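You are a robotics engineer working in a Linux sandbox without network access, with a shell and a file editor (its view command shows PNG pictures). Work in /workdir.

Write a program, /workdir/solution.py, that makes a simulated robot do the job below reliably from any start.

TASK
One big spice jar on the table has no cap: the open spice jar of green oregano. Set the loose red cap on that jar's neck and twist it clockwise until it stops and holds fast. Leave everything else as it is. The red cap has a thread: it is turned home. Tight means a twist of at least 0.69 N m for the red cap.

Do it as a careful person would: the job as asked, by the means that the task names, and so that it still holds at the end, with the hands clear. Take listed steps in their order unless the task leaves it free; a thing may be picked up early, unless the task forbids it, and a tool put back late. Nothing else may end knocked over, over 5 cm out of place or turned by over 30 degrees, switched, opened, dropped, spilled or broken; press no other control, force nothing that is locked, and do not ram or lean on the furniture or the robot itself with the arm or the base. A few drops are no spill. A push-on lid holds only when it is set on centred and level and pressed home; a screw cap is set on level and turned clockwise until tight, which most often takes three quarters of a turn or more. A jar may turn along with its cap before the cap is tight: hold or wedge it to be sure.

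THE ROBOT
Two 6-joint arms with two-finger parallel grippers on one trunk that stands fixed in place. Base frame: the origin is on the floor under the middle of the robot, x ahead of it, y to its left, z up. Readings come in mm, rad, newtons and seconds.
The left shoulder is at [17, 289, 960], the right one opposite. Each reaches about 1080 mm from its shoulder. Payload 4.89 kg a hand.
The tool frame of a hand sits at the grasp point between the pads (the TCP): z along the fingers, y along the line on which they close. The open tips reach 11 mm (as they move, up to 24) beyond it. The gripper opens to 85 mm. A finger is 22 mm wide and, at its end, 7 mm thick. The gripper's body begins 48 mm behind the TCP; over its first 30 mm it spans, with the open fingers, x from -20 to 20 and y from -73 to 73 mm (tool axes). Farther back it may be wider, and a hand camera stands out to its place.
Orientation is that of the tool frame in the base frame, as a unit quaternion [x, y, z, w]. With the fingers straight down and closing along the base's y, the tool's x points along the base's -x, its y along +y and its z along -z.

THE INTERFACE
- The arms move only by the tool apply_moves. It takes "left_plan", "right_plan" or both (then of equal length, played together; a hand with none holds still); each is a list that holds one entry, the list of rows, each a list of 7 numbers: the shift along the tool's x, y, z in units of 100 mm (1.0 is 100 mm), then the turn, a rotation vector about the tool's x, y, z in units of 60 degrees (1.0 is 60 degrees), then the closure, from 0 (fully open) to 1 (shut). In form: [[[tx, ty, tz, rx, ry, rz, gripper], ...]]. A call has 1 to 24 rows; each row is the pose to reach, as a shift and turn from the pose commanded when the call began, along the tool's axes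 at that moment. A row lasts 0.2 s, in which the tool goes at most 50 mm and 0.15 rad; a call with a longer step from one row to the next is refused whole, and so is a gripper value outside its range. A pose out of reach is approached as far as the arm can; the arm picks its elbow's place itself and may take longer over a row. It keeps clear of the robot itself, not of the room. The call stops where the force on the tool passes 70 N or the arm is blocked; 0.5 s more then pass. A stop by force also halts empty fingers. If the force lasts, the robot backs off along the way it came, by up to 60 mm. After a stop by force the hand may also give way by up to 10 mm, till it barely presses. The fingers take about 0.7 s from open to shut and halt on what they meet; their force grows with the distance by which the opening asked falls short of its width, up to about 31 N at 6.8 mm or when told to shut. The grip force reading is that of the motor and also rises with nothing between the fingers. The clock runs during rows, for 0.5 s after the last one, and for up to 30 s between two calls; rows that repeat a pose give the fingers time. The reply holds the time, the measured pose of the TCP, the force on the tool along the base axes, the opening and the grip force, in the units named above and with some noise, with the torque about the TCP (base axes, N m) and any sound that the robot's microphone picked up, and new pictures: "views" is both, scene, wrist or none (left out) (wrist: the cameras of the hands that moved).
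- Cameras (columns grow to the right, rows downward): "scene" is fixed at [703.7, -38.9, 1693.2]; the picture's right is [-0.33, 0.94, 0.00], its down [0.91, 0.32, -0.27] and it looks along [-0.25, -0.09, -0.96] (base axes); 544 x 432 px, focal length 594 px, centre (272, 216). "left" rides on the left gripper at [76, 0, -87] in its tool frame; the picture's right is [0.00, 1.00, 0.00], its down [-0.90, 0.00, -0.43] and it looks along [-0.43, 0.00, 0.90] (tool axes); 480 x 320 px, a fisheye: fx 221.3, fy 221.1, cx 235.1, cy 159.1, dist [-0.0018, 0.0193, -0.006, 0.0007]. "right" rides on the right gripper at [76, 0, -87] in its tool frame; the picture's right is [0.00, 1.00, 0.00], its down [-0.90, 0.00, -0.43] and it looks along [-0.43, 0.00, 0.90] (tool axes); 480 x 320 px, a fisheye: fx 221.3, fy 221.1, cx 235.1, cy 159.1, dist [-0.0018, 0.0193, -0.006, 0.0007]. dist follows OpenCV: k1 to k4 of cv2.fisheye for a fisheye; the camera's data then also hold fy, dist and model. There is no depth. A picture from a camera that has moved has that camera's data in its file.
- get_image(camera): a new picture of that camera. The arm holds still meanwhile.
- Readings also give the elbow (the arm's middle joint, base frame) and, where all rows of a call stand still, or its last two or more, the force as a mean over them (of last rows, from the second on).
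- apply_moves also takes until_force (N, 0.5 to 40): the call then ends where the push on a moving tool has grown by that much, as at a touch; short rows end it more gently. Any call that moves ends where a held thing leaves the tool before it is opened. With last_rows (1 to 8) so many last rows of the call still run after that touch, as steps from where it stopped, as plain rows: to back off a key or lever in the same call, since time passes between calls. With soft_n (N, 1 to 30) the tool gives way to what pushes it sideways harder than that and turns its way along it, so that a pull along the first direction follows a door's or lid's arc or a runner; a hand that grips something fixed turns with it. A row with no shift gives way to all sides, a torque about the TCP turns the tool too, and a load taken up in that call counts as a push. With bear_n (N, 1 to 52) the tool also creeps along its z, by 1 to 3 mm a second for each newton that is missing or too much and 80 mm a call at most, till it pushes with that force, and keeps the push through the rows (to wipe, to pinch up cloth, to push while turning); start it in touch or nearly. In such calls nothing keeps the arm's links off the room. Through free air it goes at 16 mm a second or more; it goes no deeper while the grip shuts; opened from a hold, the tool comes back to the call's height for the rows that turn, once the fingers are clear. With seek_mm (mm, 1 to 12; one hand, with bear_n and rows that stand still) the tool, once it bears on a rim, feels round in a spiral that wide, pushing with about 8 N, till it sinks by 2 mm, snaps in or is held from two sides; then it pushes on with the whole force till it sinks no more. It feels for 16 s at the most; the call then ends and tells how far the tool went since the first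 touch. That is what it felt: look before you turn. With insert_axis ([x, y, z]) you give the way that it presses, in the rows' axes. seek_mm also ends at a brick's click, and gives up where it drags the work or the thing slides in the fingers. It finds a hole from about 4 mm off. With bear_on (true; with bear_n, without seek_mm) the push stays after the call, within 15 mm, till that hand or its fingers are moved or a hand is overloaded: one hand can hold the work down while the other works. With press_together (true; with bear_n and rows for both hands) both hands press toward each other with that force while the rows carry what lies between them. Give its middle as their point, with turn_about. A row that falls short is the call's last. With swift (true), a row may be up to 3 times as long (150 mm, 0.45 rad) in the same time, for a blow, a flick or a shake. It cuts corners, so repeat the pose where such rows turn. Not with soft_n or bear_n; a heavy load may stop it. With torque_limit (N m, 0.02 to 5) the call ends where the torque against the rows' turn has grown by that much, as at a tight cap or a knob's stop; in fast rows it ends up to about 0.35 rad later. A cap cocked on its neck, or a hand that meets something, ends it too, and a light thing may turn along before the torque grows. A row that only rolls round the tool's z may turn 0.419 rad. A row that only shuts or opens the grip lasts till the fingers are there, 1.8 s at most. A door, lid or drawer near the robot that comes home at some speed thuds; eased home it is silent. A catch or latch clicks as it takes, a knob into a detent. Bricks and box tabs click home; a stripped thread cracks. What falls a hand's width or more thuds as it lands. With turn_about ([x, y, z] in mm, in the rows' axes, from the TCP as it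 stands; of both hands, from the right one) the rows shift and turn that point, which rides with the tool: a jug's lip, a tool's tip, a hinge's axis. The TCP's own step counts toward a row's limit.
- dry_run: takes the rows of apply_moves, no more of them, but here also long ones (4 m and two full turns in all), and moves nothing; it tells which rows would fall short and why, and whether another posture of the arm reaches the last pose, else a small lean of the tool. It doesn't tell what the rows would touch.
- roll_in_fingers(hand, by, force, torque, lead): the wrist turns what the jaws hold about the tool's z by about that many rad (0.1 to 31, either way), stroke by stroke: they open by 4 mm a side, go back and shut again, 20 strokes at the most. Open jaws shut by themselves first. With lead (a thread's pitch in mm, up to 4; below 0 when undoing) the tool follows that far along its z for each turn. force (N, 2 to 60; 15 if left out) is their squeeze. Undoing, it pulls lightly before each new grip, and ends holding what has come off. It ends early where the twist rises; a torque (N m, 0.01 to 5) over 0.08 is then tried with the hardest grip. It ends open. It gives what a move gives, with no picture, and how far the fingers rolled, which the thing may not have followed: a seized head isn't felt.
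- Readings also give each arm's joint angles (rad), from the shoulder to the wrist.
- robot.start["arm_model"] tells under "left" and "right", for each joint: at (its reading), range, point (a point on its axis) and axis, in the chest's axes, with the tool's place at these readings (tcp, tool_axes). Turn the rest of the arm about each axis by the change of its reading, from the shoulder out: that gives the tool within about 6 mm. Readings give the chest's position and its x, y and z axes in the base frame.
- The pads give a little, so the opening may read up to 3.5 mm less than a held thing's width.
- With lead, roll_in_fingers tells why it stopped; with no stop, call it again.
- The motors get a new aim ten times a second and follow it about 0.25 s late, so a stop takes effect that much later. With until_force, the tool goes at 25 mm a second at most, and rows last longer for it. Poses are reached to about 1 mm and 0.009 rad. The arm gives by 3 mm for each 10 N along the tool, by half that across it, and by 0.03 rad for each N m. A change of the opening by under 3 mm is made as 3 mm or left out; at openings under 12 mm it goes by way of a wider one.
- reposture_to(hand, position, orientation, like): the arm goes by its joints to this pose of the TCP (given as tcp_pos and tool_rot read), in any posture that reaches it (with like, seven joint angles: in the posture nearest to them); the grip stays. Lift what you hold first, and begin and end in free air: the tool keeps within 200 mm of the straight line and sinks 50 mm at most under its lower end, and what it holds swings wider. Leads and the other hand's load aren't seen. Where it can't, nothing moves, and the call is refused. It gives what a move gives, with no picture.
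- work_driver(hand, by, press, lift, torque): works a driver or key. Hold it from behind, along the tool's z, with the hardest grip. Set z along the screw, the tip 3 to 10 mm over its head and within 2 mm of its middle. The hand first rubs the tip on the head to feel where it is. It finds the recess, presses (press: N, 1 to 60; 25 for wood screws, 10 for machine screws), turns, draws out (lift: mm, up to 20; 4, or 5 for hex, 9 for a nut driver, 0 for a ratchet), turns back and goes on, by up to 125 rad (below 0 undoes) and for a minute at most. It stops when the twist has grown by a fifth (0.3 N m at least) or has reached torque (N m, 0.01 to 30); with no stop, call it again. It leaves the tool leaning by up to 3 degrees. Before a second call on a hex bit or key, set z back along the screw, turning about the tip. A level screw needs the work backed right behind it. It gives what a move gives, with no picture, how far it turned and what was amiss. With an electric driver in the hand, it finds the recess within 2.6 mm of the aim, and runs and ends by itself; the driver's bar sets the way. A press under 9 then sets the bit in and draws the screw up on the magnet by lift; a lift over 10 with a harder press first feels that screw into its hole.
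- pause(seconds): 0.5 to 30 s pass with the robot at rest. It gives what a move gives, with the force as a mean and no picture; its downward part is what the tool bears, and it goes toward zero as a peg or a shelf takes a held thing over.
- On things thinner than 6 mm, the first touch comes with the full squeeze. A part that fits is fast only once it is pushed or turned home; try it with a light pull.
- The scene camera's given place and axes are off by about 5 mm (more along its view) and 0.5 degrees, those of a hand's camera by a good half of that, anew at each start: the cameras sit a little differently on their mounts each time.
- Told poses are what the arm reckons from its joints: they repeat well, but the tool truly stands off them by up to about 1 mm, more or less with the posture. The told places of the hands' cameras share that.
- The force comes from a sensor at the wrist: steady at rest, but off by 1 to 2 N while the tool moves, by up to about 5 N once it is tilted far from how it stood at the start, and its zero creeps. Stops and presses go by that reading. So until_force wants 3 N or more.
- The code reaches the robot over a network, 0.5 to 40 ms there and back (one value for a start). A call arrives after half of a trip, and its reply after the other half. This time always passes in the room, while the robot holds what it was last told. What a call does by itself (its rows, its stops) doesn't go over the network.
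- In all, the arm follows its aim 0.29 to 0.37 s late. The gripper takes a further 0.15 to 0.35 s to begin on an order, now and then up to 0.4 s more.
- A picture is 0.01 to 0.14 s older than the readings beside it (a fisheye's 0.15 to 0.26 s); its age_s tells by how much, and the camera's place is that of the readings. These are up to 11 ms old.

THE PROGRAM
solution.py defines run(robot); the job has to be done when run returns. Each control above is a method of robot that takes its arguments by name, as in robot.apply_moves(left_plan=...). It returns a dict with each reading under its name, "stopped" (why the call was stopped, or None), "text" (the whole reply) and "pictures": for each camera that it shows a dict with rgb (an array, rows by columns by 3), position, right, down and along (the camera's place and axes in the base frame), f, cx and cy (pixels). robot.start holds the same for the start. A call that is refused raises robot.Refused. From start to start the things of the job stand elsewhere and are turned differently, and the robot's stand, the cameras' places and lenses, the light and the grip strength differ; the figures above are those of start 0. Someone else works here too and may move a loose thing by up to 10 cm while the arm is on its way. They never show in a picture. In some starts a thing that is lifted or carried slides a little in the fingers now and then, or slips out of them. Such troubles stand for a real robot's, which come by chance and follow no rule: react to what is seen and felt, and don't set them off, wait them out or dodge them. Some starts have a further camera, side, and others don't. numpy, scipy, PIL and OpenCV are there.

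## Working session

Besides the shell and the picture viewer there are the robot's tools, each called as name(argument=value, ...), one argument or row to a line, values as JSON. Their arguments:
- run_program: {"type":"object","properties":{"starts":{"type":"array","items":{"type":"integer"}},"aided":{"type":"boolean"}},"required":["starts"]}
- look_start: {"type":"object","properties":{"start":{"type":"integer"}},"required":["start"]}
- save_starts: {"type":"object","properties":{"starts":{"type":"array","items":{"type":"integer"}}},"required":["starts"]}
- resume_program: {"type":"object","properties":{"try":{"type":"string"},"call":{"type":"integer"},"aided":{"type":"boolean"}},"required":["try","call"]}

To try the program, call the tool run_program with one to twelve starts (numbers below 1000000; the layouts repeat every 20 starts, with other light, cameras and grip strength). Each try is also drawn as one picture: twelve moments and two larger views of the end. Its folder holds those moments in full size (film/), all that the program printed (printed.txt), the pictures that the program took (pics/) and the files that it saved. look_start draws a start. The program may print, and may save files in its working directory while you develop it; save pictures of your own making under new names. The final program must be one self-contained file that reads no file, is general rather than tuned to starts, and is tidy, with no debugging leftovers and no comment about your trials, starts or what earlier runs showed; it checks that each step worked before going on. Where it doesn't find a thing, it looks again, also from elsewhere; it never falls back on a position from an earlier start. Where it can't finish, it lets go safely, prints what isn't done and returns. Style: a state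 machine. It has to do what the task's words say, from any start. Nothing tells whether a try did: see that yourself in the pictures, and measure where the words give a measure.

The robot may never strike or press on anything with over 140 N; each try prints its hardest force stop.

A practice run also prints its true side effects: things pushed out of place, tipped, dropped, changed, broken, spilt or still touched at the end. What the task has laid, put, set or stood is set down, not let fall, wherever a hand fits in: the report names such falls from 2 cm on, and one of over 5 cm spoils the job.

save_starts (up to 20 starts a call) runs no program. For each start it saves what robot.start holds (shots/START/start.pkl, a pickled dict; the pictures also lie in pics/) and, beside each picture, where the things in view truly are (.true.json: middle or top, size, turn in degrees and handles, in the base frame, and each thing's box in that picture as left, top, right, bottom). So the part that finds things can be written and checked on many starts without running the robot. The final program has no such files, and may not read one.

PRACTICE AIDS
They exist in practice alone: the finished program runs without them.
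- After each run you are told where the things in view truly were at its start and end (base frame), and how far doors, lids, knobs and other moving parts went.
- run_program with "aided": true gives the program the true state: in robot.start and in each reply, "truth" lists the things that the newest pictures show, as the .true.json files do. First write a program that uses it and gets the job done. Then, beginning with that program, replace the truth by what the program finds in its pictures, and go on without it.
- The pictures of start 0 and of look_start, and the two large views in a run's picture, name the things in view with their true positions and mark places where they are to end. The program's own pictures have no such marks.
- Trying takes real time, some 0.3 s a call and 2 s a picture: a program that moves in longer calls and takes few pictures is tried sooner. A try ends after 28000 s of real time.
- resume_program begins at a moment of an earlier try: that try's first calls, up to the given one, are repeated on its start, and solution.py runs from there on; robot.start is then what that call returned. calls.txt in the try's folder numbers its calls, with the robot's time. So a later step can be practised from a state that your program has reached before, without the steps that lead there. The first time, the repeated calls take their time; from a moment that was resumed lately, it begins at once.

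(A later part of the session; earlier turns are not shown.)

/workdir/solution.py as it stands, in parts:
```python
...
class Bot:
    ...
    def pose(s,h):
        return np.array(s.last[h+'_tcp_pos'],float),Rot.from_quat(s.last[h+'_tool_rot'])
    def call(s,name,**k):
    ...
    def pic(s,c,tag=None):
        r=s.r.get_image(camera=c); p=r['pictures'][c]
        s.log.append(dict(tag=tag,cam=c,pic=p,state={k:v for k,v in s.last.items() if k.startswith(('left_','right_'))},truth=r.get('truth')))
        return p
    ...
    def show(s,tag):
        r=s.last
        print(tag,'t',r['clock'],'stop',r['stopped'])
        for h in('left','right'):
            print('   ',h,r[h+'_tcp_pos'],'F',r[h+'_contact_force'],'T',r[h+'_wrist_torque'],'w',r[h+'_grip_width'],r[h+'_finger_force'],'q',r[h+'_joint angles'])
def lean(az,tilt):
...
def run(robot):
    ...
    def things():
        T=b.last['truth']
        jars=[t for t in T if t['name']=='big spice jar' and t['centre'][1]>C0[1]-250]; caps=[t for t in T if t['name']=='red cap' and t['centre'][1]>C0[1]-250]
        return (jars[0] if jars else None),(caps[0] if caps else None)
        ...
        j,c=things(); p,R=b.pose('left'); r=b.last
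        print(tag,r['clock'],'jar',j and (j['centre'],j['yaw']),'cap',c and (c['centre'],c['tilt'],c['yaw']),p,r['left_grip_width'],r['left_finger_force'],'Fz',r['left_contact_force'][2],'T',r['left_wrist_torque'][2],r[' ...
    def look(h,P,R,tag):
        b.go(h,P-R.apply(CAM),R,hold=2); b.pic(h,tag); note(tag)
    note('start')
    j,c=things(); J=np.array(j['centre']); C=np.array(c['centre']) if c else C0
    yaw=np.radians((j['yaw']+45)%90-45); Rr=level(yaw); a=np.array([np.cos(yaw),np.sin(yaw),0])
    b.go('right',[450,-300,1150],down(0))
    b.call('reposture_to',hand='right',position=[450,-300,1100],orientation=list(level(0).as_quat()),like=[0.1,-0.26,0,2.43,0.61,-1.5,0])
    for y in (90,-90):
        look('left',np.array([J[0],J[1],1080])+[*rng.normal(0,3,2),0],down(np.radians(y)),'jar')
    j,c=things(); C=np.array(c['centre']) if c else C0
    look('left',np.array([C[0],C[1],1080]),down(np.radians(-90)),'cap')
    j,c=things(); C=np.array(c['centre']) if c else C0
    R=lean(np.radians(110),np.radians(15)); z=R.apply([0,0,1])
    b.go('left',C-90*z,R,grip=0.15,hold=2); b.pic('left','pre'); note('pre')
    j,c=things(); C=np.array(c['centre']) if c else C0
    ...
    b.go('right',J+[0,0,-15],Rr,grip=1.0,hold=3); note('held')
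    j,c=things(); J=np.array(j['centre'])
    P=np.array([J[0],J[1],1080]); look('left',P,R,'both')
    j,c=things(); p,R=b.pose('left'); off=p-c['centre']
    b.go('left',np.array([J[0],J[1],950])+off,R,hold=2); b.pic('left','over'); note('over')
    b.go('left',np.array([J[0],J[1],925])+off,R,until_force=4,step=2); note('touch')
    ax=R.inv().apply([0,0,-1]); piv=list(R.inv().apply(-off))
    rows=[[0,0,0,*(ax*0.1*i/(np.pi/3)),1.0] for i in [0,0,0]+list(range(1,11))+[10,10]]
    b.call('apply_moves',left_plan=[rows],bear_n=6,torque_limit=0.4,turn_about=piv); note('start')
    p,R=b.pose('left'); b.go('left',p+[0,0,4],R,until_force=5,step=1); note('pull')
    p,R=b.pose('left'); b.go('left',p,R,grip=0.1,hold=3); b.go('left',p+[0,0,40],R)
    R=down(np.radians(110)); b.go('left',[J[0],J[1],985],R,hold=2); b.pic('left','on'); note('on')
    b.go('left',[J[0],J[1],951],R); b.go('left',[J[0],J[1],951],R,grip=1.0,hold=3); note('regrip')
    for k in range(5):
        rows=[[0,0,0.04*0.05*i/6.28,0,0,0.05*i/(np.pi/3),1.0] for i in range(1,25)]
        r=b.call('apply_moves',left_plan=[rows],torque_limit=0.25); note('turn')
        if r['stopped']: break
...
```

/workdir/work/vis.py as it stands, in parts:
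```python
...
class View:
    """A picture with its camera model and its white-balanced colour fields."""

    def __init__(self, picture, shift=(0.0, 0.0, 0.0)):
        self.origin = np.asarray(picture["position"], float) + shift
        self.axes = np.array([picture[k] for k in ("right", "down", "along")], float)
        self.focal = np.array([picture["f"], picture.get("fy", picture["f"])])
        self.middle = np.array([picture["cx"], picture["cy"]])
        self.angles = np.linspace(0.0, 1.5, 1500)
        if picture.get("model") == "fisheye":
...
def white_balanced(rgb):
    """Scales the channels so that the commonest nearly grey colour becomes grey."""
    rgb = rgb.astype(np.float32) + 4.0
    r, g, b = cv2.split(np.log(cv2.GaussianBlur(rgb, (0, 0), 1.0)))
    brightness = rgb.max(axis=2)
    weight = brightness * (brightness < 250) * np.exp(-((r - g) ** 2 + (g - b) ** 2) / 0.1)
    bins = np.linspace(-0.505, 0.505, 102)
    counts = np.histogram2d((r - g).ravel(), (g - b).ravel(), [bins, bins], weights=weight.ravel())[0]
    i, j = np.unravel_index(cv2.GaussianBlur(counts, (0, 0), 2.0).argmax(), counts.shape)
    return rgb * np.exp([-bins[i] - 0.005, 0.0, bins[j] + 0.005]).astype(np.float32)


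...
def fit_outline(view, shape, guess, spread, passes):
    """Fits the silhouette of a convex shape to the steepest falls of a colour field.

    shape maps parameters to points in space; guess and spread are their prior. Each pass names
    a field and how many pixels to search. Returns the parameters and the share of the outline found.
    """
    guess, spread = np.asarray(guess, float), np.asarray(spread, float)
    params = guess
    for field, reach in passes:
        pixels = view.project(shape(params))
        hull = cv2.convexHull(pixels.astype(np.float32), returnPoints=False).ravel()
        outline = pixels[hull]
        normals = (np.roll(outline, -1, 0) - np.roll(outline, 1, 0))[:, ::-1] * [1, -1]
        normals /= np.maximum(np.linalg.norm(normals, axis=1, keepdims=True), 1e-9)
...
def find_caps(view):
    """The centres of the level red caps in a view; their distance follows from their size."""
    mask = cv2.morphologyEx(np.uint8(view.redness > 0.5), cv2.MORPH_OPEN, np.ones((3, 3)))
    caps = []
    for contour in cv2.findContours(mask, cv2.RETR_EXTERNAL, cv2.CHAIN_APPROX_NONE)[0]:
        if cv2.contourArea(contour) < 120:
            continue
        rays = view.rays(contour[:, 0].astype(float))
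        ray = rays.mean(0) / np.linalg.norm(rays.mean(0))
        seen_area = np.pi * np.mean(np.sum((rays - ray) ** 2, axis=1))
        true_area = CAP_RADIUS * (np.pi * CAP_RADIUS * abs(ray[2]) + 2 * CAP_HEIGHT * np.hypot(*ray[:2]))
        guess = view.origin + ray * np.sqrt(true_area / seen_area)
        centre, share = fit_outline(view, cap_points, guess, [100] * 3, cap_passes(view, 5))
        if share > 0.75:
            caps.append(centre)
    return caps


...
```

View /workdir/work/a.png

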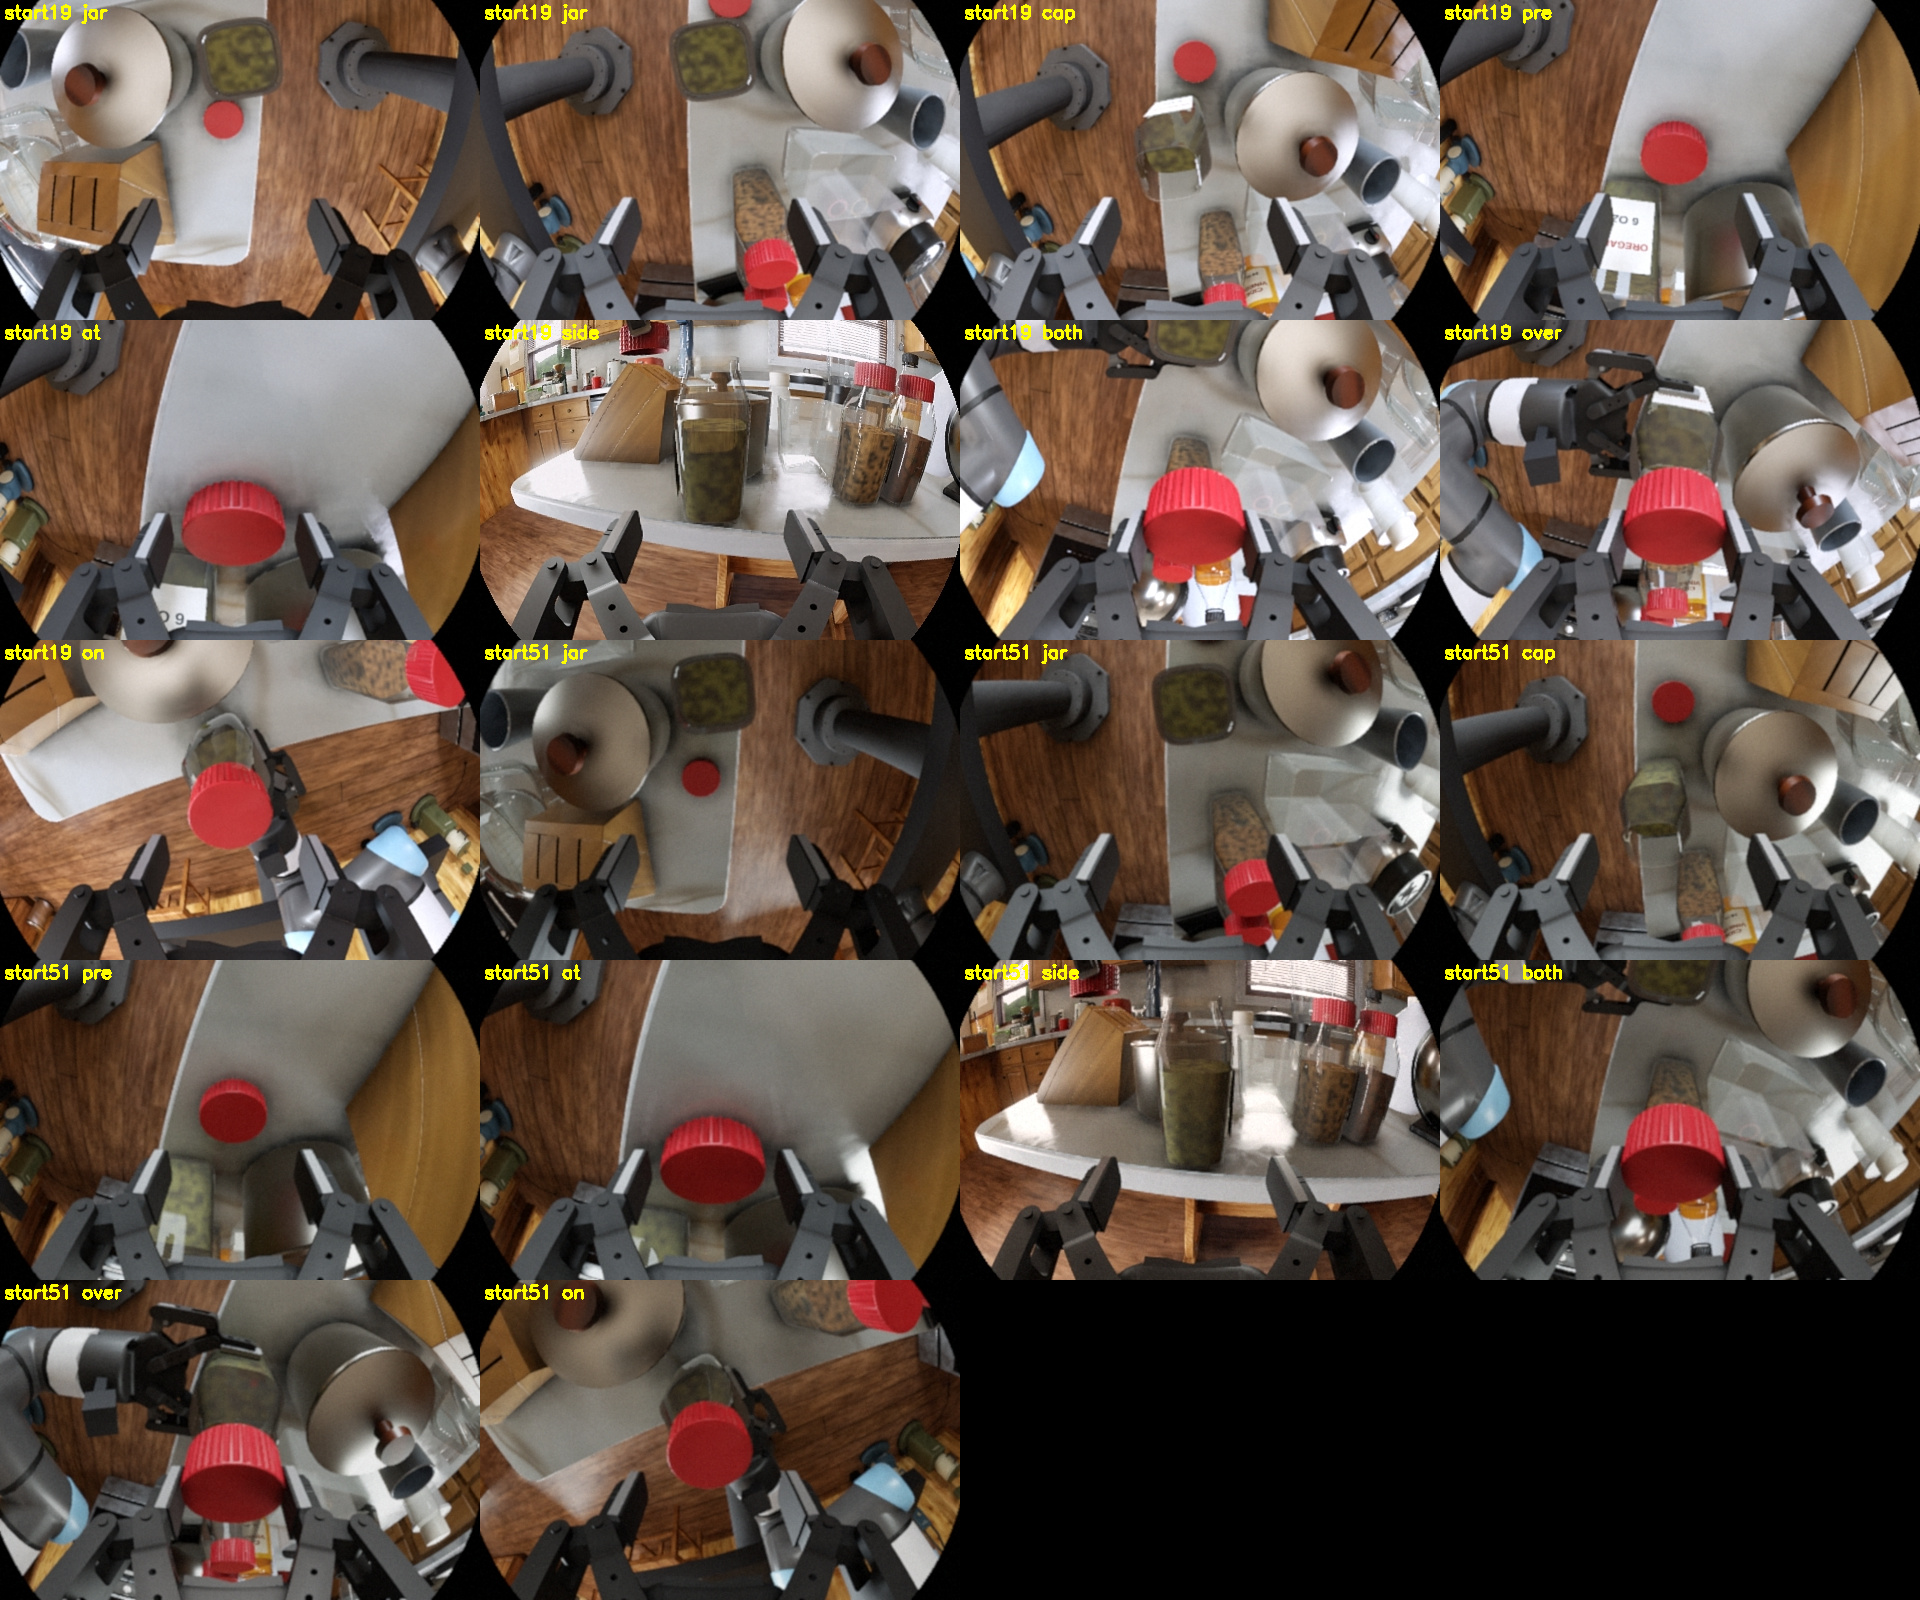

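```bash
cd /workdir/work; cat > main.py <<'EOF'
"""Sets the loose red cap on the open oregano jar and screws it tight.

The left hand finds the things, carries the cap and turns it; the right hand holds the jar from
the side. Lengths are in mm, angles in rad, forces in N and torques in N m, along the base axes
unless said otherwise.
"""

import cv2
import numpy as np
from scipy.optimize import least_squares
from scipy.spatial.transform import Rotation

UP = np.array([0.0, 0.0, 1.0])

# The things.
CAP_RADIUS = 28.0
CAP_HEIGHT = 19.0
JAR_WIDTH = 72.0
JAR_HEIGHT = 165.0
HERB_HALF_WIDTH = 32.0
HERB_HEIGHT = 97.0
THREAD_LEAD = 4.0 / (2 * np.pi)
TIGHT_TORQUE = 0.69

# The robot.
CAMERA_IN_TOOL = np.array([76.0, 0.0, -87.0])
FULL_OPENING = 85.0
WRIST_RANGE = 2.9
LEFT_ARM_ROOT = np.array([60.0, 420.0, 0.0])
RIGHT_PARK = np.array([450.0, -300.0, 1100.0])
RIGHT_LEVEL_POSTURE = [0.1, -0.26, 0.0, 2.43, 0.61, -1.5, 0.0]
SURVEY_PLACES = [(560.0, 120.0), (560.0, -60.0), (560.0, 300.0), (680.0, 120.0)]
# Cross-sections of the hand in tool axes: least x, greatest x, half width in y, foremost z.
HAND_SECTIONS = [(-11, 11, 48, 16), (-19, 19, 68, -35), (-55, 98, 17, -80), (-35, 35, 35, -90)]

# The way of working.
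TRAVEL_HEIGHT = 240.0
HOLD_HEIGHT = 67.0
PICK_LEAN = np.radians(15.0)
PICK_OPENING = 72.0
PICK_TIP_DROP = 18.0
GRIP_DEPTH = 13.5
AIM_TORQUE = 1.4 * TIGHT_TORQUE
SEAT_OFFSETS = [(0, 0), (0, 0), (2.5, 0), (-2.5, 0), (0, 2.5), (0, -2.5)]
MAX_SETBACKS = 8


class Setback(Exception):
    """A step did not work out; the job has to be taken up again from a fresh look."""


# ------------------------------------------------------------------ geometry

def pointing(heading, lean=0.0):
    """The fingers point down, then swing by lean toward heading; the camera trails behind."""
    return Rotation.from_euler("ZY", [heading, np.pi - lean])


def pointing_level(heading):
    """The fingers point level along heading, with the camera on top."""
    return pointing(heading + np.pi, -np.pi / 2)


def bearing(vector):
    return np.arctan2(vector[1], vector[0])


def direction(heading):
    return np.array([np.cos(heading), np.sin(heading), 0.0])


def level_distance(a, b):
    return np.hypot(a[0] - b[0], a[1] - b[1])


def wrapped(angle):
    return (angle + np.pi) % (2 * np.pi) - np.pi


def hand_sweep():
    """Points in tool axes that bound the room the hand passes through on its way in."""
    return np.array([(x, y, z)
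                     for least, greatest, half, front in HAND_SECTIONS
                     for x in np.linspace(least, greatest, 7)
                     for y in np.linspace(-half, half, 9)
                     for z in np.arange(front, -220, -15)], float)


# -------------------------------------------------------------------- vision

class View:
    """A picture with its camera model and its white-balanced colour fields."""

    def __init__(self, picture, shift=(0.0, 0.0, 0.0)):
        self.origin = np.asarray(picture["position"], float) + shift
        self.axes = np.array([picture[k] for k in ("right", "down", "along")], float)
        self.focal = np.array([picture["f"], picture.get("fy", picture["f"])])
        self.middle = np.array([picture["cx"], picture["cy"]])
        self.angles = np.linspace(0.0, 1.5, 1500)
        if picture.get("model") == "fisheye":
            self.radii = self.angles * np.polyval([*picture["dist"][::-1], 1.0], self.angles ** 2)
        else:
            self.radii = np.tan(self.angles)
        rgb = white_balanced(picture["rgb"])
        r, g, b = cv2.split(cv2.GaussianBlur(rgb, (0, 0), 0.7))
        self.red = r - g - np.abs(g - b)
        self.redness = np.log(r / g) - np.abs(np.log(g / b))
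        self.yellowness = np.log(g / b) - np.log(r / g)
        r, g, b = cv2.split(cv2.GaussianBlur(rgb, (0, 0), 2.5))
        self.oliveness = (np.log(g / b) - 3.0 * np.abs(np.log(r / g) - 0.05)) * (g > 20)

    def project(self, points):
        local = (points - self.origin) @ self.axes.T
        off_axis = np.maximum(np.linalg.norm(local[..., :2], axis=-1), 1e-9)
        radius = np.interp(np.arctan2(off_axis, local[..., 2]), self.angles, self.radii)
        return self.middle + self.focal * local[..., :2] * (radius / off_axis)[..., None]

    def rays(self, pixels):
        flat = (pixels - self.middle) / self.focal
        radius = np.maximum(np.linalg.norm(flat, axis=-1, keepdims=True), 1e-9)
        angle = np.interp(radius, self.radii, self.angles)
        return np.concatenate([flat / radius * np.sin(angle), np.cos(angle)], -1) @ self.axes


def white_balanced(rgb):
    """Scales the channels so that the commonest nearly grey colour becomes grey."""
    rgb = rgb.astype(np.float32) + 4.0
    r, g, b = cv2.split(np.log(cv2.GaussianBlur(rgb, (0, 0), 1.0)))
    brightness = rgb.max(axis=2)
    weight = brightness * (brightness < 250) * np.exp(-((r - g) ** 2 + (g - b) ** 2) / 0.1)
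    bins = np.linspace(-0.505, 0.505, 102)
    counts = np.histogram2d((r - g).ravel(), (g - b).ravel(), [bins, bins], weights=weight.ravel())[0]
    i, j = np.unravel_index(cv2.GaussianBlur(counts, (0, 0), 2.0).argmax(), counts.shape)
    return rgb * np.exp([-bins[i] - 0.005, 0.0, bins[j] + 0.005]).astype(np.float32)


def sample(field, pixels):
    return cv2.remap(field, pixels.astype(np.float32), None, cv2.INTER_LINEAR)


def fit_outline(view, shape, guess, spread, passes):
    """Fits the silhouette of a convex shape to the steepest falls of a colour field.

    shape maps parameters to points in space; guess and spread are their prior. Each pass names a
    field and how many pixels to search. Returns the parameters and the share of the outline found.
    """
    guess, spread = np.asarray(guess, float), np.asarray(spread, float)
    params = guess
    for field, reach in passes:
        pixels = view.project(shape(params))
        hull = cv2.convexHull(pixels.astype(np.float32), returnPoints=False).ravel()
        outline = pixels[hull]
        normals = (np.roll(outline, -1, 0) - np.roll(outline, 1, 0))[:, ::-1] * [1, -1]
        normals /= np.maximum(np.linalg.norm(normals, axis=1, keepdims=True), 1e-9)
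        normals *= np.sign(np.sum(normals * (outline - outline.mean(0))))
        steps = np.arange(-reach - 1.0, reach + 1.01, 0.25)
        profile = sample(field, outline[:, None] + steps[:, None] * normals[:, None])
        fall = profile[:, :-8] - profile[:, 8:]
        best, strength = fall.argmax(axis=1), fall.max(axis=1)
        found = (strength > max(0.3 * np.median(strength), 1e-3)) & (best > 0) & (best < fall.shape[1] - 1)
        if found.sum() < 10:
            return params, 0.0
        edges = outline + steps[4 + best, None] * normals

        def misfit(p):
            gaps = np.sum((view.project(shape(p)[hull]) - edges) * normals, axis=1)
            return np.concatenate([gaps[found], 0.5 * (p - guess) / spread])

        result = least_squares(misfit, params, loss="soft_l1", f_scale=0.15 * reach, x_scale=spread)
        params = result.x
    return params, np.sum(np.abs(result.fun[:found.sum()]) < 1.2) / len(hull)


def cap_points(centre, tilt=0.0):
    """The two rims of a cap whose axis is tilted from z about y."""
    angle = np.linspace(0, 2 * np.pi, 60, endpoint=False)
    rim = CAP_RADIUS * np.column_stack([np.cos(angle), np.sin(angle), 0 * angle])
    rims = np.vstack([rim + UP * CAP_HEIGHT / 2, rim - UP * CAP_HEIGHT / 2])
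    return centre + Rotation.from_euler("y", tilt).apply(rims)


def cap_passes(view, *reaches):
    return [(view.redness, reach) for reach in reaches] + [(view.red, 2), (view.red, 2)]


def find_caps(view):
    """The centres of the level red caps in a view; their distance follows from their size."""
    mask = cv2.morphologyEx(np.uint8(view.redness > 0.5), cv2.MORPH_OPEN, np.ones((3, 3)))
    caps = []
    for contour in cv2.findContours(mask, cv2.RETR_EXTERNAL, cv2.CHAIN_APPROX_NONE)[0]:
        if cv2.contourArea(contour) < 120:
            continue
        rays = view.rays(contour[:, 0].astype(float))
        ray = rays.mean(0) / np.linalg.norm(rays.mean(0))
        seen_area = np.pi * np.mean(np.sum((rays - ray) ** 2, axis=1))
        true_area = CAP_RADIUS * (np.pi * CAP_RADIUS * abs(ray[2]) + 2 * CAP_HEIGHT * np.hypot(*ray[:2]))
        guess = view.origin + ray * np.sqrt(true_area / seen_area)
        centre, share = fit_outline(view, cap_points, guess, [100] * 3, cap_passes(view, 5, 3))
        if share > 0.75:
            caps.append(centre)
    return caps


def measure_held_cap(view, position, rotation, guess):
    """The cap between the fingers as x, y, z and tilt in tool axes, or None."""
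    def shape(p):
        return position + rotation.apply(cap_points(p[:3], p[3]))

    fit, share = fit_outline(view, shape, guess, [5, 3, 5, 0.1], cap_passes(view, 16, 8, 4))
    return fit if share > 0.4 else None


def find_herb(views, height):
    """The place at this height that looks most like a patch of oregano, or None."""
    x, y = np.meshgrid(np.arange(400, 1000, 5.0), np.arange(-600, 600, 5.0))
    plane = np.dstack([x, y, np.full_like(x, height)])
    score = 0.0
    for view in views:
        olive = np.clip(sample(view.oliveness, view.project(plane)), 0.0, 0.6)
        score = score + cv2.GaussianBlur(olive, (0, 0), 2.5) - cv2.GaussianBlur(olive, (0, 0), 10)
    return plane[np.unravel_index(score.argmax(), score.shape)] if score.max() > 0.12 else None


def measure_herb(view, near):
    """The centre and the yaw of the square top of the oregano, seen from above, or None."""
    angle = np.linspace(0, 2 * np.pi, 96, endpoint=False)
    circle = np.column_stack([np.cos(angle), np.sin(angle), 0 * angle])
    square = circle / np.sum(circle ** 4, axis=1, keepdims=True) ** 0.25

    def shape(p):
        return [p[0], p[1], near[2]] + Rotation.from_euler("z", p[2]).apply(p[3] * square)

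    passes = [(view.yellowness, reach) for reach in (10, 6, 3, 3)]
    fits = [fit_outline(view, shape, [*near[:2], yaw, HERB_HALF_WIDTH], [20, 20, 1, 3], passes)
            for yaw in (-np.pi / 8, np.pi / 8)]
    (x, y, yaw, half_width), share = max(fits, key=lambda fit: fit[1])
    if share < 0.4 or abs(half_width - HERB_HALF_WIDTH) > 6:
        return None
    return np.array([x, y, near[2]]), yaw


# -------------------------------------------------------------------- motion

class Hand:
    """One arm with its gripper and its camera."""

    def __init__(self, robot, readings, side):
        self.robot, self.readings, self.side = robot, readings, side
        self.closure = 0.0
        self.camera_shift = np.zeros(3)

    def read(self, name):
        return np.asarray(self.readings[f"{self.side}_{name}"], float)

    @property
    def position(self):
        return self.read("tcp_pos")

    @property
    def rotation(self):
        return Rotation.from_quat(self.read("tool_rot"))

    @property
    def wrist(self):
        """The last joint's angle; it falls as the tool rolls about its z."""
        return self.read("joint angles")[-1]

    def holds(self, width):
        return self.closure == 1.0 and abs(self.read("grip_width") - width) < 6.0

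    def play(self, rows, **options):
        """Plays rows of shift and rotation vector in tool axes; tells whether they were stopped."""
        plan = [[*(shift / 100), *(turn / (np.pi / 3)), self.closure] for shift, turn in rows]
        self.readings.update(self.robot.apply_moves(**{f"{self.side}_plan": [plan]}, **options))
        return bool(self.readings["stopped"])

    def glide(self, position, rotation=None, step=35.0, **options):
        """Moves in a straight line, rolling the way round that the wrist's range allows."""
        start, facing = self.position, self.rotation
        shift = facing.inv().apply(position - start)
        turn = Rotation.identity() if rotation is None else facing.inv() * rotation
        roll = self.wrist - wrapped(self.wrist - 2 * np.arctan2(*turn.as_quat()[2:]))
        swing = (turn * Rotation.from_rotvec(-roll * UP)).as_rotvec()
        count = int(max(np.linalg.norm(shift) / step, np.hypot(roll, np.linalg.norm(swing)) / 0.13)) + 1
        path = [(t * shift, Rotation.from_rotvec(t * swing) * Rotation.from_rotvec(t * roll * UP))
                for t in np.linspace(0.0, 1.0, count + 1)]
        for first in range(0, count, 22):
            origin, undo = path[first][0], path[first][1].inv()
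            rows = [(undo.apply(p - origin), (undo * r).as_rotvec()) for p, r in path[first + 1:first + 23]]
            if self.play(rows + rows[-1:] * 2, **options):
                return True
        return False

    def go(self, position, rotation=None, **options):
        """A move through free air, which has to arrive."""
        if self.glide(position, rotation, **options) or np.linalg.norm(self.position - position) > 10.0:
            raise Setback(f"the {self.side} hand did not get where it should")

    def screw(self, angle, step, pivot=None, **options):
        """Turns clockwise about the vertical and sinks with the thread; tells whether it stopped."""
        down = self.rotation.inv().apply(-UP)
        count = int(np.ceil(abs(angle) / step))
        if pivot is not None:
            options["turn_about"] = list(pivot)
        rows = [(down * a * THREAD_LEAD, down * a) for a in np.linspace(0.0, angle, count + 1)[1:]]
        return self.play(rows + rows[-1:] * 2, **options)

    def open(self, width=FULL_OPENING):
        self.closure = 1.0 - width / FULL_OPENING
        self.play([(np.zeros(3), np.zeros(3))] * 3)

    def close(self):
        self.open(0.0)

    def look(self):
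        picture = self.robot.get_image(camera=self.side)["pictures"][self.side]
        return View(picture, self.rotation.apply(self.camera_shift))


# ------------------------------------------------------------- state machine

class Job:
    """Each state is a method that does one step, checks it and returns the next state."""

    def __init__(self, robot):
        self.robot = robot
        readings = dict(robot.start)
        self.left, self.right = Hand(robot, readings, "left"), Hand(robot, readings, "right")
        self.survey_height = self.left.position[2]
        self.table = None
        self.cap = None
        self.jar = None
        self.jar_yaw = 0.0
        self.held_cap = None
        self.blocked_picks = 0
        self.failed_seats = 0
        self.turned = 0.0
        self.torque_zero = 0.0
        self.torque = 0.0
        self.setbacks = []

    def run(self):
        state = self.get_ready
        while state is not None:
            try:
                state = state()
            except (Setback, self.robot.Refused) as setback:
                self.setbacks.append(str(setback))
                state = self.recover if len(self.setbacks) <= MAX_SETBACKS else self.give_up

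    # States.

    def get_ready(self):
        """Turns the right hand level, out of the way of the left one."""
        self.right.go(RIGHT_PARK + 50 * UP, pointing(0.0))
        self.right.readings.update(self.robot.reposture_to(
            hand="right", position=list(RIGHT_PARK), orientation=list(pointing_level(0.0).as_quat()),
            like=RIGHT_LEVEL_POSTURE))
        return self.survey

    def survey(self):
        """Finds the loose cap and the open jar roughly, from one place after another."""
        for place in SURVEY_PLACES:
            self.left.go(np.array([*place, self.survey_height]), pointing(0.0))
            view = self.left.look()
            if not self.carries_cap():
                self.cap = self.loose_cap(view)
                if self.cap is None:
                    continue
            table = self.table if self.table is not None else self.cap[2] - CAP_HEIGHT / 2
            scene = View(self.robot.get_image(camera="scene")["pictures"]["scene"])
            herb = find_herb([view, scene], table + HERB_HEIGHT)
            if herb is not None:
                self.jar = herb - HERB_HEIGHT * UP
                return self.measure_jar
        raise Setback("the loose cap and the open jar were not both found")

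    def measure_jar(self):
        """Looks into the jar with the hand turned both ways, which shows how the camera sits."""
        self.left.camera_shift = np.zeros(3)
        first = self.look_into_jar(np.pi / 2)
        second = self.look_into_jar(-np.pi / 2)
        if level_distance(first, second) > 20.0:
            raise Setback("the jar did not stay in its place")
        self.jar = (first + second) / 2
        self.left.camera_shift = self.left.rotation.inv().apply(self.jar - second)
        return self.hold_jar if self.carries_cap() else self.pick_cap

    def pick_cap(self):
        """Comes down on the cap leaning away from the jar, feels for the table and grips."""
        rotation = self.pick_rotation()
        inward = rotation.apply(UP)
        self.left.open(PICK_OPENING)
        for distance in (TRAVEL_HEIGHT, 90.0):
            self.left.go(self.cap - distance * inward, rotation, until_force=None if distance > 100 else 5.0)
            seen = self.loose_cap(self.left.look())
            if seen is None or level_distance(seen, self.cap) > 20.0:
                raise Setback("the cap is not where it was seen")
            self.cap = seen
        self.left.go(self.cap - 90.0 * inward)
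        touched = self.left.glide(self.cap + 2.0 * inward, step=5.0, until_force=4.0)
        table = self.left.position[2] - PICK_TIP_DROP
        if not touched or abs(table + CAP_HEIGHT / 2 - self.cap[2]) > 9.0:
            self.blocked_picks += 1
            raise Setback("the fingers did not reach the table beside the cap")
        self.table = self.jar[2] = table
        self.left.glide(self.left.position - 5.0 * inward)
        self.left.close()
        self.held_cap = np.array([0.0, 0.0, GRIP_DEPTH, PICK_LEAN])
        self.look_at_held_cap()
        self.left.go(self.cap - TRAVEL_HEIGHT * inward, step=20.0)
        return self.hold_jar

    def hold_jar(self):
        """Takes the jar by two flat sides, with the left camera watching from above."""
        self.look_into_jar()
        heading = (self.jar_yaw + np.radians(50)) % (np.pi / 2) - np.radians(50)
        grasp, inward = self.jar + HOLD_HEIGHT * UP, direction(heading)
        self.right.go(grasp - 130.0 * inward + 150.0 * UP, pointing_level(heading))
        self.right.go(grasp - 130.0 * inward)
        self.right.go(grasp - 75.0 * inward)
        if level_distance(self.look_into_jar(), grasp) > 4.0:
            raise Setback("the jar did not stay in its place")
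        self.right.go(grasp, step=5.0, until_force=8.0)
        self.right.close()
        if not self.right.holds(JAR_WIDTH - 2.0):
            raise Setback("the right hand did not get hold of the jar")
        return self.seat_cap

    def seat_cap(self):
        """Sets the cap level on the neck, starts the thread and tries it with a light pull."""
        neck = self.look_into_jar() + JAR_HEIGHT * UP + [*SEAT_OFFSETS[self.failed_seats % len(SEAT_OFFSETS)], 0]
        heading = bearing(neck - LEFT_ARM_ROOT) - np.radians(30)
        self.look_at_held_cap()
        self.place_cap(neck + 60.0 * UP, heading)
        for _ in range(4):
            self.place_cap(neck + 25.0 * UP, heading)
            if self.look_at_held_cap() < 0.8:
                break
        free_force = self.left.read("contact_force")[2]
        if not self.left.glide(self.left.position - 25.0 * UP, step=2.0, until_force=4.0):
            raise Setback("the cap met no neck")
        self.turned = 1.0
        self.left.screw(self.turned, 0.1, self.held_cap[:3], bear_n=6.0, torque_limit=0.4)
        if self.resists_pull(free_force):
            self.cap = np.array([*self.jar[:2], self.held_cap_centre()[2]])
            return self.regrip_cap
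        self.failed_seats += 1
        if self.failed_seats % len(SEAT_OFFSETS) == 0:
            raise Setback("the thread did not catch")
        self.rise()
        return self.seat_cap

    def regrip_cap(self):
        """Takes the seated cap from straight above with the wrist wound back."""
        self.left.open(78.0)
        self.left.glide(self.left.position + 40.0 * UP)
        heading = bearing(self.left.rotation.apply([-1.0, 0.0, 0.0])) + WRIST_RANGE - 0.2 - self.left.wrist
        self.left.go(self.cap + 50.0 * UP, pointing(heading))
        self.left.go(self.cap + 45.0 * UP, pointing(heading))
        self.left.go(self.cap + GRIP_DEPTH * UP, step=5.0, until_force=5.0)
        self.torque_zero = self.left.read("wrist_torque")[2]
        self.left.close()
        self.held_cap = np.array([0.0, 0.0, GRIP_DEPTH, 0.0])
        return self.run_cap_down

    def run_cap_down(self):
        """Turns the cap until the twist begins to rise."""
        self.require_cap()
        if self.turned > 6 * np.pi:
            raise Setback("the cap turns without getting tight")
        before = self.left.wrist
        stopped = self.left.screw(min(0.77, before + WRIST_RANGE), 0.0351, torque_limit=0.2)
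        self.turned += before - self.left.wrist
        self.cap = self.held_cap_centre()
        if stopped or self.twist() > 0.3:
            return self.tighten
        return self.regrip_cap if self.left.wrist < 0.3 - WRIST_RANGE else self.run_cap_down

    def tighten(self):
        """Turns on in small steps until the measured twist is well over the one asked for."""
        for _ in range(25):
            self.require_cap()
            self.torque = self.twist()
            if self.torque >= AIM_TORQUE:
                return self.let_go
            if self.left.wrist < -WRIST_RANGE:
                return self.regrip_cap
            self.left.screw(0.012, 0.012)
        if self.torque > 1.1 * TIGHT_TORQUE:
            return self.let_go
        self.turned += 0.3
        return self.run_cap_down

    def let_go(self):
        self.clear_left()
        self.clear_right()
        return self.verify

    def verify(self):
        """Looks whether the cap sits on the jar now that both hands are off."""
        if self.cap_on_jar() is None:
            raise Setback("the cap is not seen on the jar")
        self.left.go(np.array([*SURVEY_PLACES[0], self.survey_height]), pointing(0.0))
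        print(f"Done: the cap is on the jar, turned by {np.degrees(self.turned):.0f} degrees "
              f"and tightened with {self.torque:.2f} N m.")

    def recover(self):
        """Gets the hands into free air, keeping a carried cap, and looks afresh."""
        if self.carries_cap() and not self.turned:
            self.rise()
        else:
            self.clear_left()
        self.clear_right()
        return self.survey

    def give_up(self):
        print("Not done: the cap is not tight on the jar; " + self.setbacks[-1] + ".")

    # Looking and feeling.

    def loose_cap(self, view):
        """The lowest cap in the view, provided that it lies on the table."""
        caps = [cap for cap in find_caps(view) if self.table is None or abs(cap[2] - self.table) < 50.0]
        return min(caps, key=lambda cap: cap[2], default=None)

    def look_into_jar(self, turn=-np.pi / 2):
        """Brings the left camera over the jar's axis and returns where the jar stands."""
        rotation = pointing(bearing(self.jar - LEFT_ARM_ROOT) + turn)
        camera = rotation.apply(CAMERA_IN_TOOL + self.left.camera_shift) * [1, 1, 0]
        for _ in range(5):
            self.left.go(self.jar + TRAVEL_HEIGHT * UP - camera, rotation)
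            view = self.left.look()
            near = find_herb([view], self.jar[2] + HERB_HEIGHT)
            herb = None if near is None else measure_herb(view, near)
            if herb is None:
                break
            self.jar, self.jar_yaw = herb[0] - HERB_HEIGHT * UP, herb[1]
            if level_distance(self.jar, view.origin) < 4.0:
                return self.jar.copy()
        raise Setback("the open jar is not where it was seen")

    def look_at_held_cap(self):
        """Measures how the cap lies in the fingers and returns how far it has slid."""
        self.require_cap()
        held = measure_held_cap(self.left.look(), self.left.position, self.left.rotation, self.held_cap)
        if held is None:
            raise Setback("the cap is not seen in the fingers")
        held[1] = 0.0
        slide = np.linalg.norm((held - self.held_cap) * [1, 1, 1, CAP_RADIUS])
        self.held_cap = held
        return slide

    def cap_on_jar(self):
        """The centre of a cap that sits on the jar, seen from above, or None."""
        rotation = pointing(bearing(self.jar - LEFT_ARM_ROOT) + np.pi / 2)
        self.left.go(self.jar + TRAVEL_HEIGHT * UP - rotation.apply([40.0, 0.0, 0.0]), rotation)
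        seat = self.jar + (JAR_HEIGHT + CAP_HEIGHT / 2) * UP
        return next((cap for cap in find_caps(self.left.look()) if np.linalg.norm(cap - seat) < 20.0), None)

    def carries_cap(self):
        return self.left.holds(2 * CAP_RADIUS - 1.0)

    def require_cap(self):
        if not self.carries_cap():
            raise Setback("the cap is not in the fingers")

    def held_cap_centre(self):
        return self.left.position + self.left.rotation.apply(self.held_cap[:3])

    def twist(self):
        return self.left.read("wrist_torque")[2] - self.torque_zero

    def resists_pull(self, free_force):
        """Lifts in small steps; a cap on its thread pulls back, a loose one comes along."""
        start = self.left.position[2]
        while self.left.position[2] < start + 6.0:
            self.require_cap()
            self.left.glide(self.left.position + 1.5 * UP)
            if self.left.read("contact_force")[2] < free_force - 4.0:
                return True
        return False

    # Moving.

    def pick_rotation(self):
        """A lean toward the open side, away from the jar and toward the robot, that clears the jar."""
        open_side = direction(bearing(self.cap - self.jar)) - 0.5 * direction(bearing(self.cap))
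        choices = []
        for turn in np.radians([0, 35, -35, 70, -70, 105]):
            rotation = pointing(bearing(-open_side) + turn, PICK_LEAN)
            points = self.cap + rotation.apply(hand_sweep() - GRIP_DEPTH * UP) - self.jar
            low = Rotation.from_euler("z", -self.jar_yaw).apply(points[points[:, 2] < JAR_HEIGHT + 5.0])
            clearance = np.min(np.sum(low[:, :2] ** 4, axis=1) ** 0.25) - JAR_WIDTH / 2
            choices.append((min(clearance, 8.0), rotation))
        choices.sort(key=lambda choice: -choice[0])
        clear = [rotation for clearance, rotation in choices if clearance > 3.0] or [choices[0][1]]
        return clear[self.blocked_picks % len(clear)]

    def place_cap(self, centre, heading):
        """Brings the carried cap level to this place."""
        rotation = pointing(heading, self.held_cap[3])
        self.left.go(centre - rotation.apply(self.held_cap[:3]), rotation, step=20.0)

    def rise(self):
        """Draws the left hand back along its fingers to the height of travel."""
        if self.jar is not None:
            missing = self.jar[2] + TRAVEL_HEIGHT - self.left.position[2]
            if missing > 5.0:
                inward = self.left.rotation.apply(UP)
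                self.left.glide(self.left.position + inward * missing / inward[2], step=20.0)

    def clear_left(self):
        self.left.open(PICK_OPENING)
        self.rise()

    def clear_right(self):
        """Opens the right hand, draws it straight back from the jar and parks it."""
        if np.linalg.norm(self.right.position - RIGHT_PARK) < 60.0:
            return
        self.right.open()
        inward = self.right.rotation.apply(UP)
        depth = np.clip(130.0 + (self.right.position - self.jar) @ inward, 0.0, 130.0)
        self.right.glide(self.right.position - depth * inward, step=15.0)
        self.right.glide(self.right.position + 150.0 * UP)
        self.right.glide(RIGHT_PARK, pointing_level(0.0))


def run(robot):
    Job(robot).run()
EOF
cat > dbg.py <<'EOF'


# ---- dev wrapper
import pickle, traceback, time as _time
_LOG=[]; _OUT=open('notes.txt','w'); np.set_printoptions(precision=1,suppress=True,linewidth=250)
_S={'last':None,'C0':None}
def _things():
    T=_S['last'].get('truth')
    if not T: return None,None
    if _S['C0'] is None:
        o=[t for t in T if t['name']=='big spice jar' and t['yaw']==-172]
        if o: _S['C0']=np.array(min(o,key=lambda t:t['centre'][1])['centre'])
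    if _S['C0'] is None: return None,None
    o=[_S['C0'][:2],_S['C0'][:2]+[8,-80]]
    far=lambda t: min(np.hypot(*(np.array(t['centre'][:2])-q)) for q in o)>8
    j=[t for t in T if t['name']=='big spice jar' and far(t)]; c=[t for t in T if t['name']=='red cap' and far(t)]
    return (j[0] if j else None),(c[0] if c else None)
def _note(*a): print(*a,file=_OUT,flush=True)
def _state():
    r=_S['last']; j,c=_things(); s=''
    if j: s+=f" J{[int(v) for v in j['centre']]}y{j['yaw']:.0f}"
    if c:
        R=Rotation.from_quat(r['left_tool_rot']); d=R.inv().apply(np.array(c['centre'])-r['left_tcp_pos'])
        s+=f" C{[int(v) for v in c['centre']]}t{c['tilt']}y{c['yaw']:.0f}"+(f" in{d}" if np.linalg.norm(d)<40 else '')
    return f"L{np.array(r['left_tcp_pos'])} w{r['left_grip_width']} F{np.array(r['left_contact_force'])} T{r['left_wrist_torque'][2]} q{r['left_joint angles'][6]} rw{r['right_grip_width']}"+s
class _Proxy:
    def __init__(s,r): s._r=r; s.start=r.start; s.Refused=r.Refused; _S['last']=dict(r.start); s.n=0
    def __getattr__(s,name):
        f=getattr(s._r,name)
        def g(**k):
            s.n+=1
            r=f(**k); _S['last'].update(r)
            if name=='get_image':
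                j,c=_things()
                _LOG.append(dict(n=s.n,tag=_S.get('tag'),state_name=_S.get('st'),cam=k['camera'],pic=r['pictures'][k['camera']],jar=j,cap=c,shift=_S['job'].left.camera_shift.copy(),state={a:v for a,v in _S['last'].items() if a.startswith(('left_','right_'))}))
                _note(f"  {s.n} pic#{len(_LOG)-1}",k['camera'])
            else:
                snd=[l for l in r['text'].split('\n') if 'sound' in l.lower() or 'heard' in l]
                _note(f"  {s.n} t{r['clock']}",'R'+str(np.array(r['right_tcp_pos']))+str(np.array(r['right_contact_force'])) if 'right_plan' in k else '',_state(),(r['stopped'] or '')[:110],snd or '')
            return r
        return g
def _wrapf(name):
    f=globals()[name]
    def g(*a,**k):
        if _LOG: _LOG[-1]['tag']=name
        r=f(*a,**k)
        if name=='fit_outline': _S['share']=r[1]; return r
        if name=='measure_held_cap' and r is not None: _note('     ',name,r[:3],round(np.degrees(r[3]),1),'share %.2f'%_S.get('share',0))
        elif name=='measure_herb' and r is not None: _note('     ',name,r[0],round(np.degrees(r[1]),1),'share %.2f'%_S.get('share',0))
        else: _note('     ',name,r)
        return r
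    globals()[name]=g
for _n in ('find_caps','measure_held_cap','find_herb','measure_herb'): _wrapf(_n)
_fo=fit_outline
def fit_outline(*a,**k):
    r=_fo(*a,**k); _S['share']=r[1]; return r
def _wraps(name):
    f=getattr(Job,name)
    def g(self):
        _S['st']=name; _note('STATE',name)
        try: return f(self)
        except Setback as e: _note('SETBACK',name,e); print('setback',name,e); raise
    setattr(Job,name,g)
for _n in 'get_ready survey measure_jar pick_cap hold_jar seat_cap regrip_cap run_cap_down tighten let_go verify recover give_up back_off'.split():
    if hasattr(Job,_n): _wraps(_n)
def run(robot):
    p=_Proxy(robot); job=Job(p); _S['job']=job
    try:
        job.run()
        if 'after' in globals(): after(job)
    except Exception:
        traceback.print_exc(); print(traceback.format_exc()[-600:])
    _note('shift',job.left.camera_shift,'failed seats',job.failed_seats)
    pickle.dump(_LOG,open('log.pkl','wb'))
EOF
cat > undo.py <<'EOF'


def after(job):
    """break-away torque test"""
    _note('UNDO TEST')
    heading = (job.jar_yaw + np.radians(50)) % (np.pi / 2) - np.radians(50)
    grasp, inward = job.jar + HOLD_HEIGHT * UP, direction(heading)
    job.right.go(grasp - 130.0 * inward + 150.0 * UP, pointing_level(heading))
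    job.right.go(grasp - 130.0 * inward); job.right.go(grasp,step=15); job.right.close()
    job.left.go(job.cap+80*UP,pointing(0.)); job.left.go(job.cap+GRIP_DEPTH*UP,step=10); z=job.left.read('wrist_torque')[2]; job.left.close()
    T=[]
    for k in range(10):
        job.left.screw(0.012,0.012); T.append(round(job.left.read('wrist_torque')[2]-z,2))
        if T[-1]>0.75: break
    print('retighten',T); T=[]
    for k in range(30):
        job.left.screw(-0.012,0.012); T.append(round(job.left.read('wrist_torque')[2]-z,2))
    print('undo',T)
EOF
cat main.py dbg.py undo.py > ../solution.py; python -c "import ast;ast.parse(open('../solution.py').read())"
```

```text
(no output)
```

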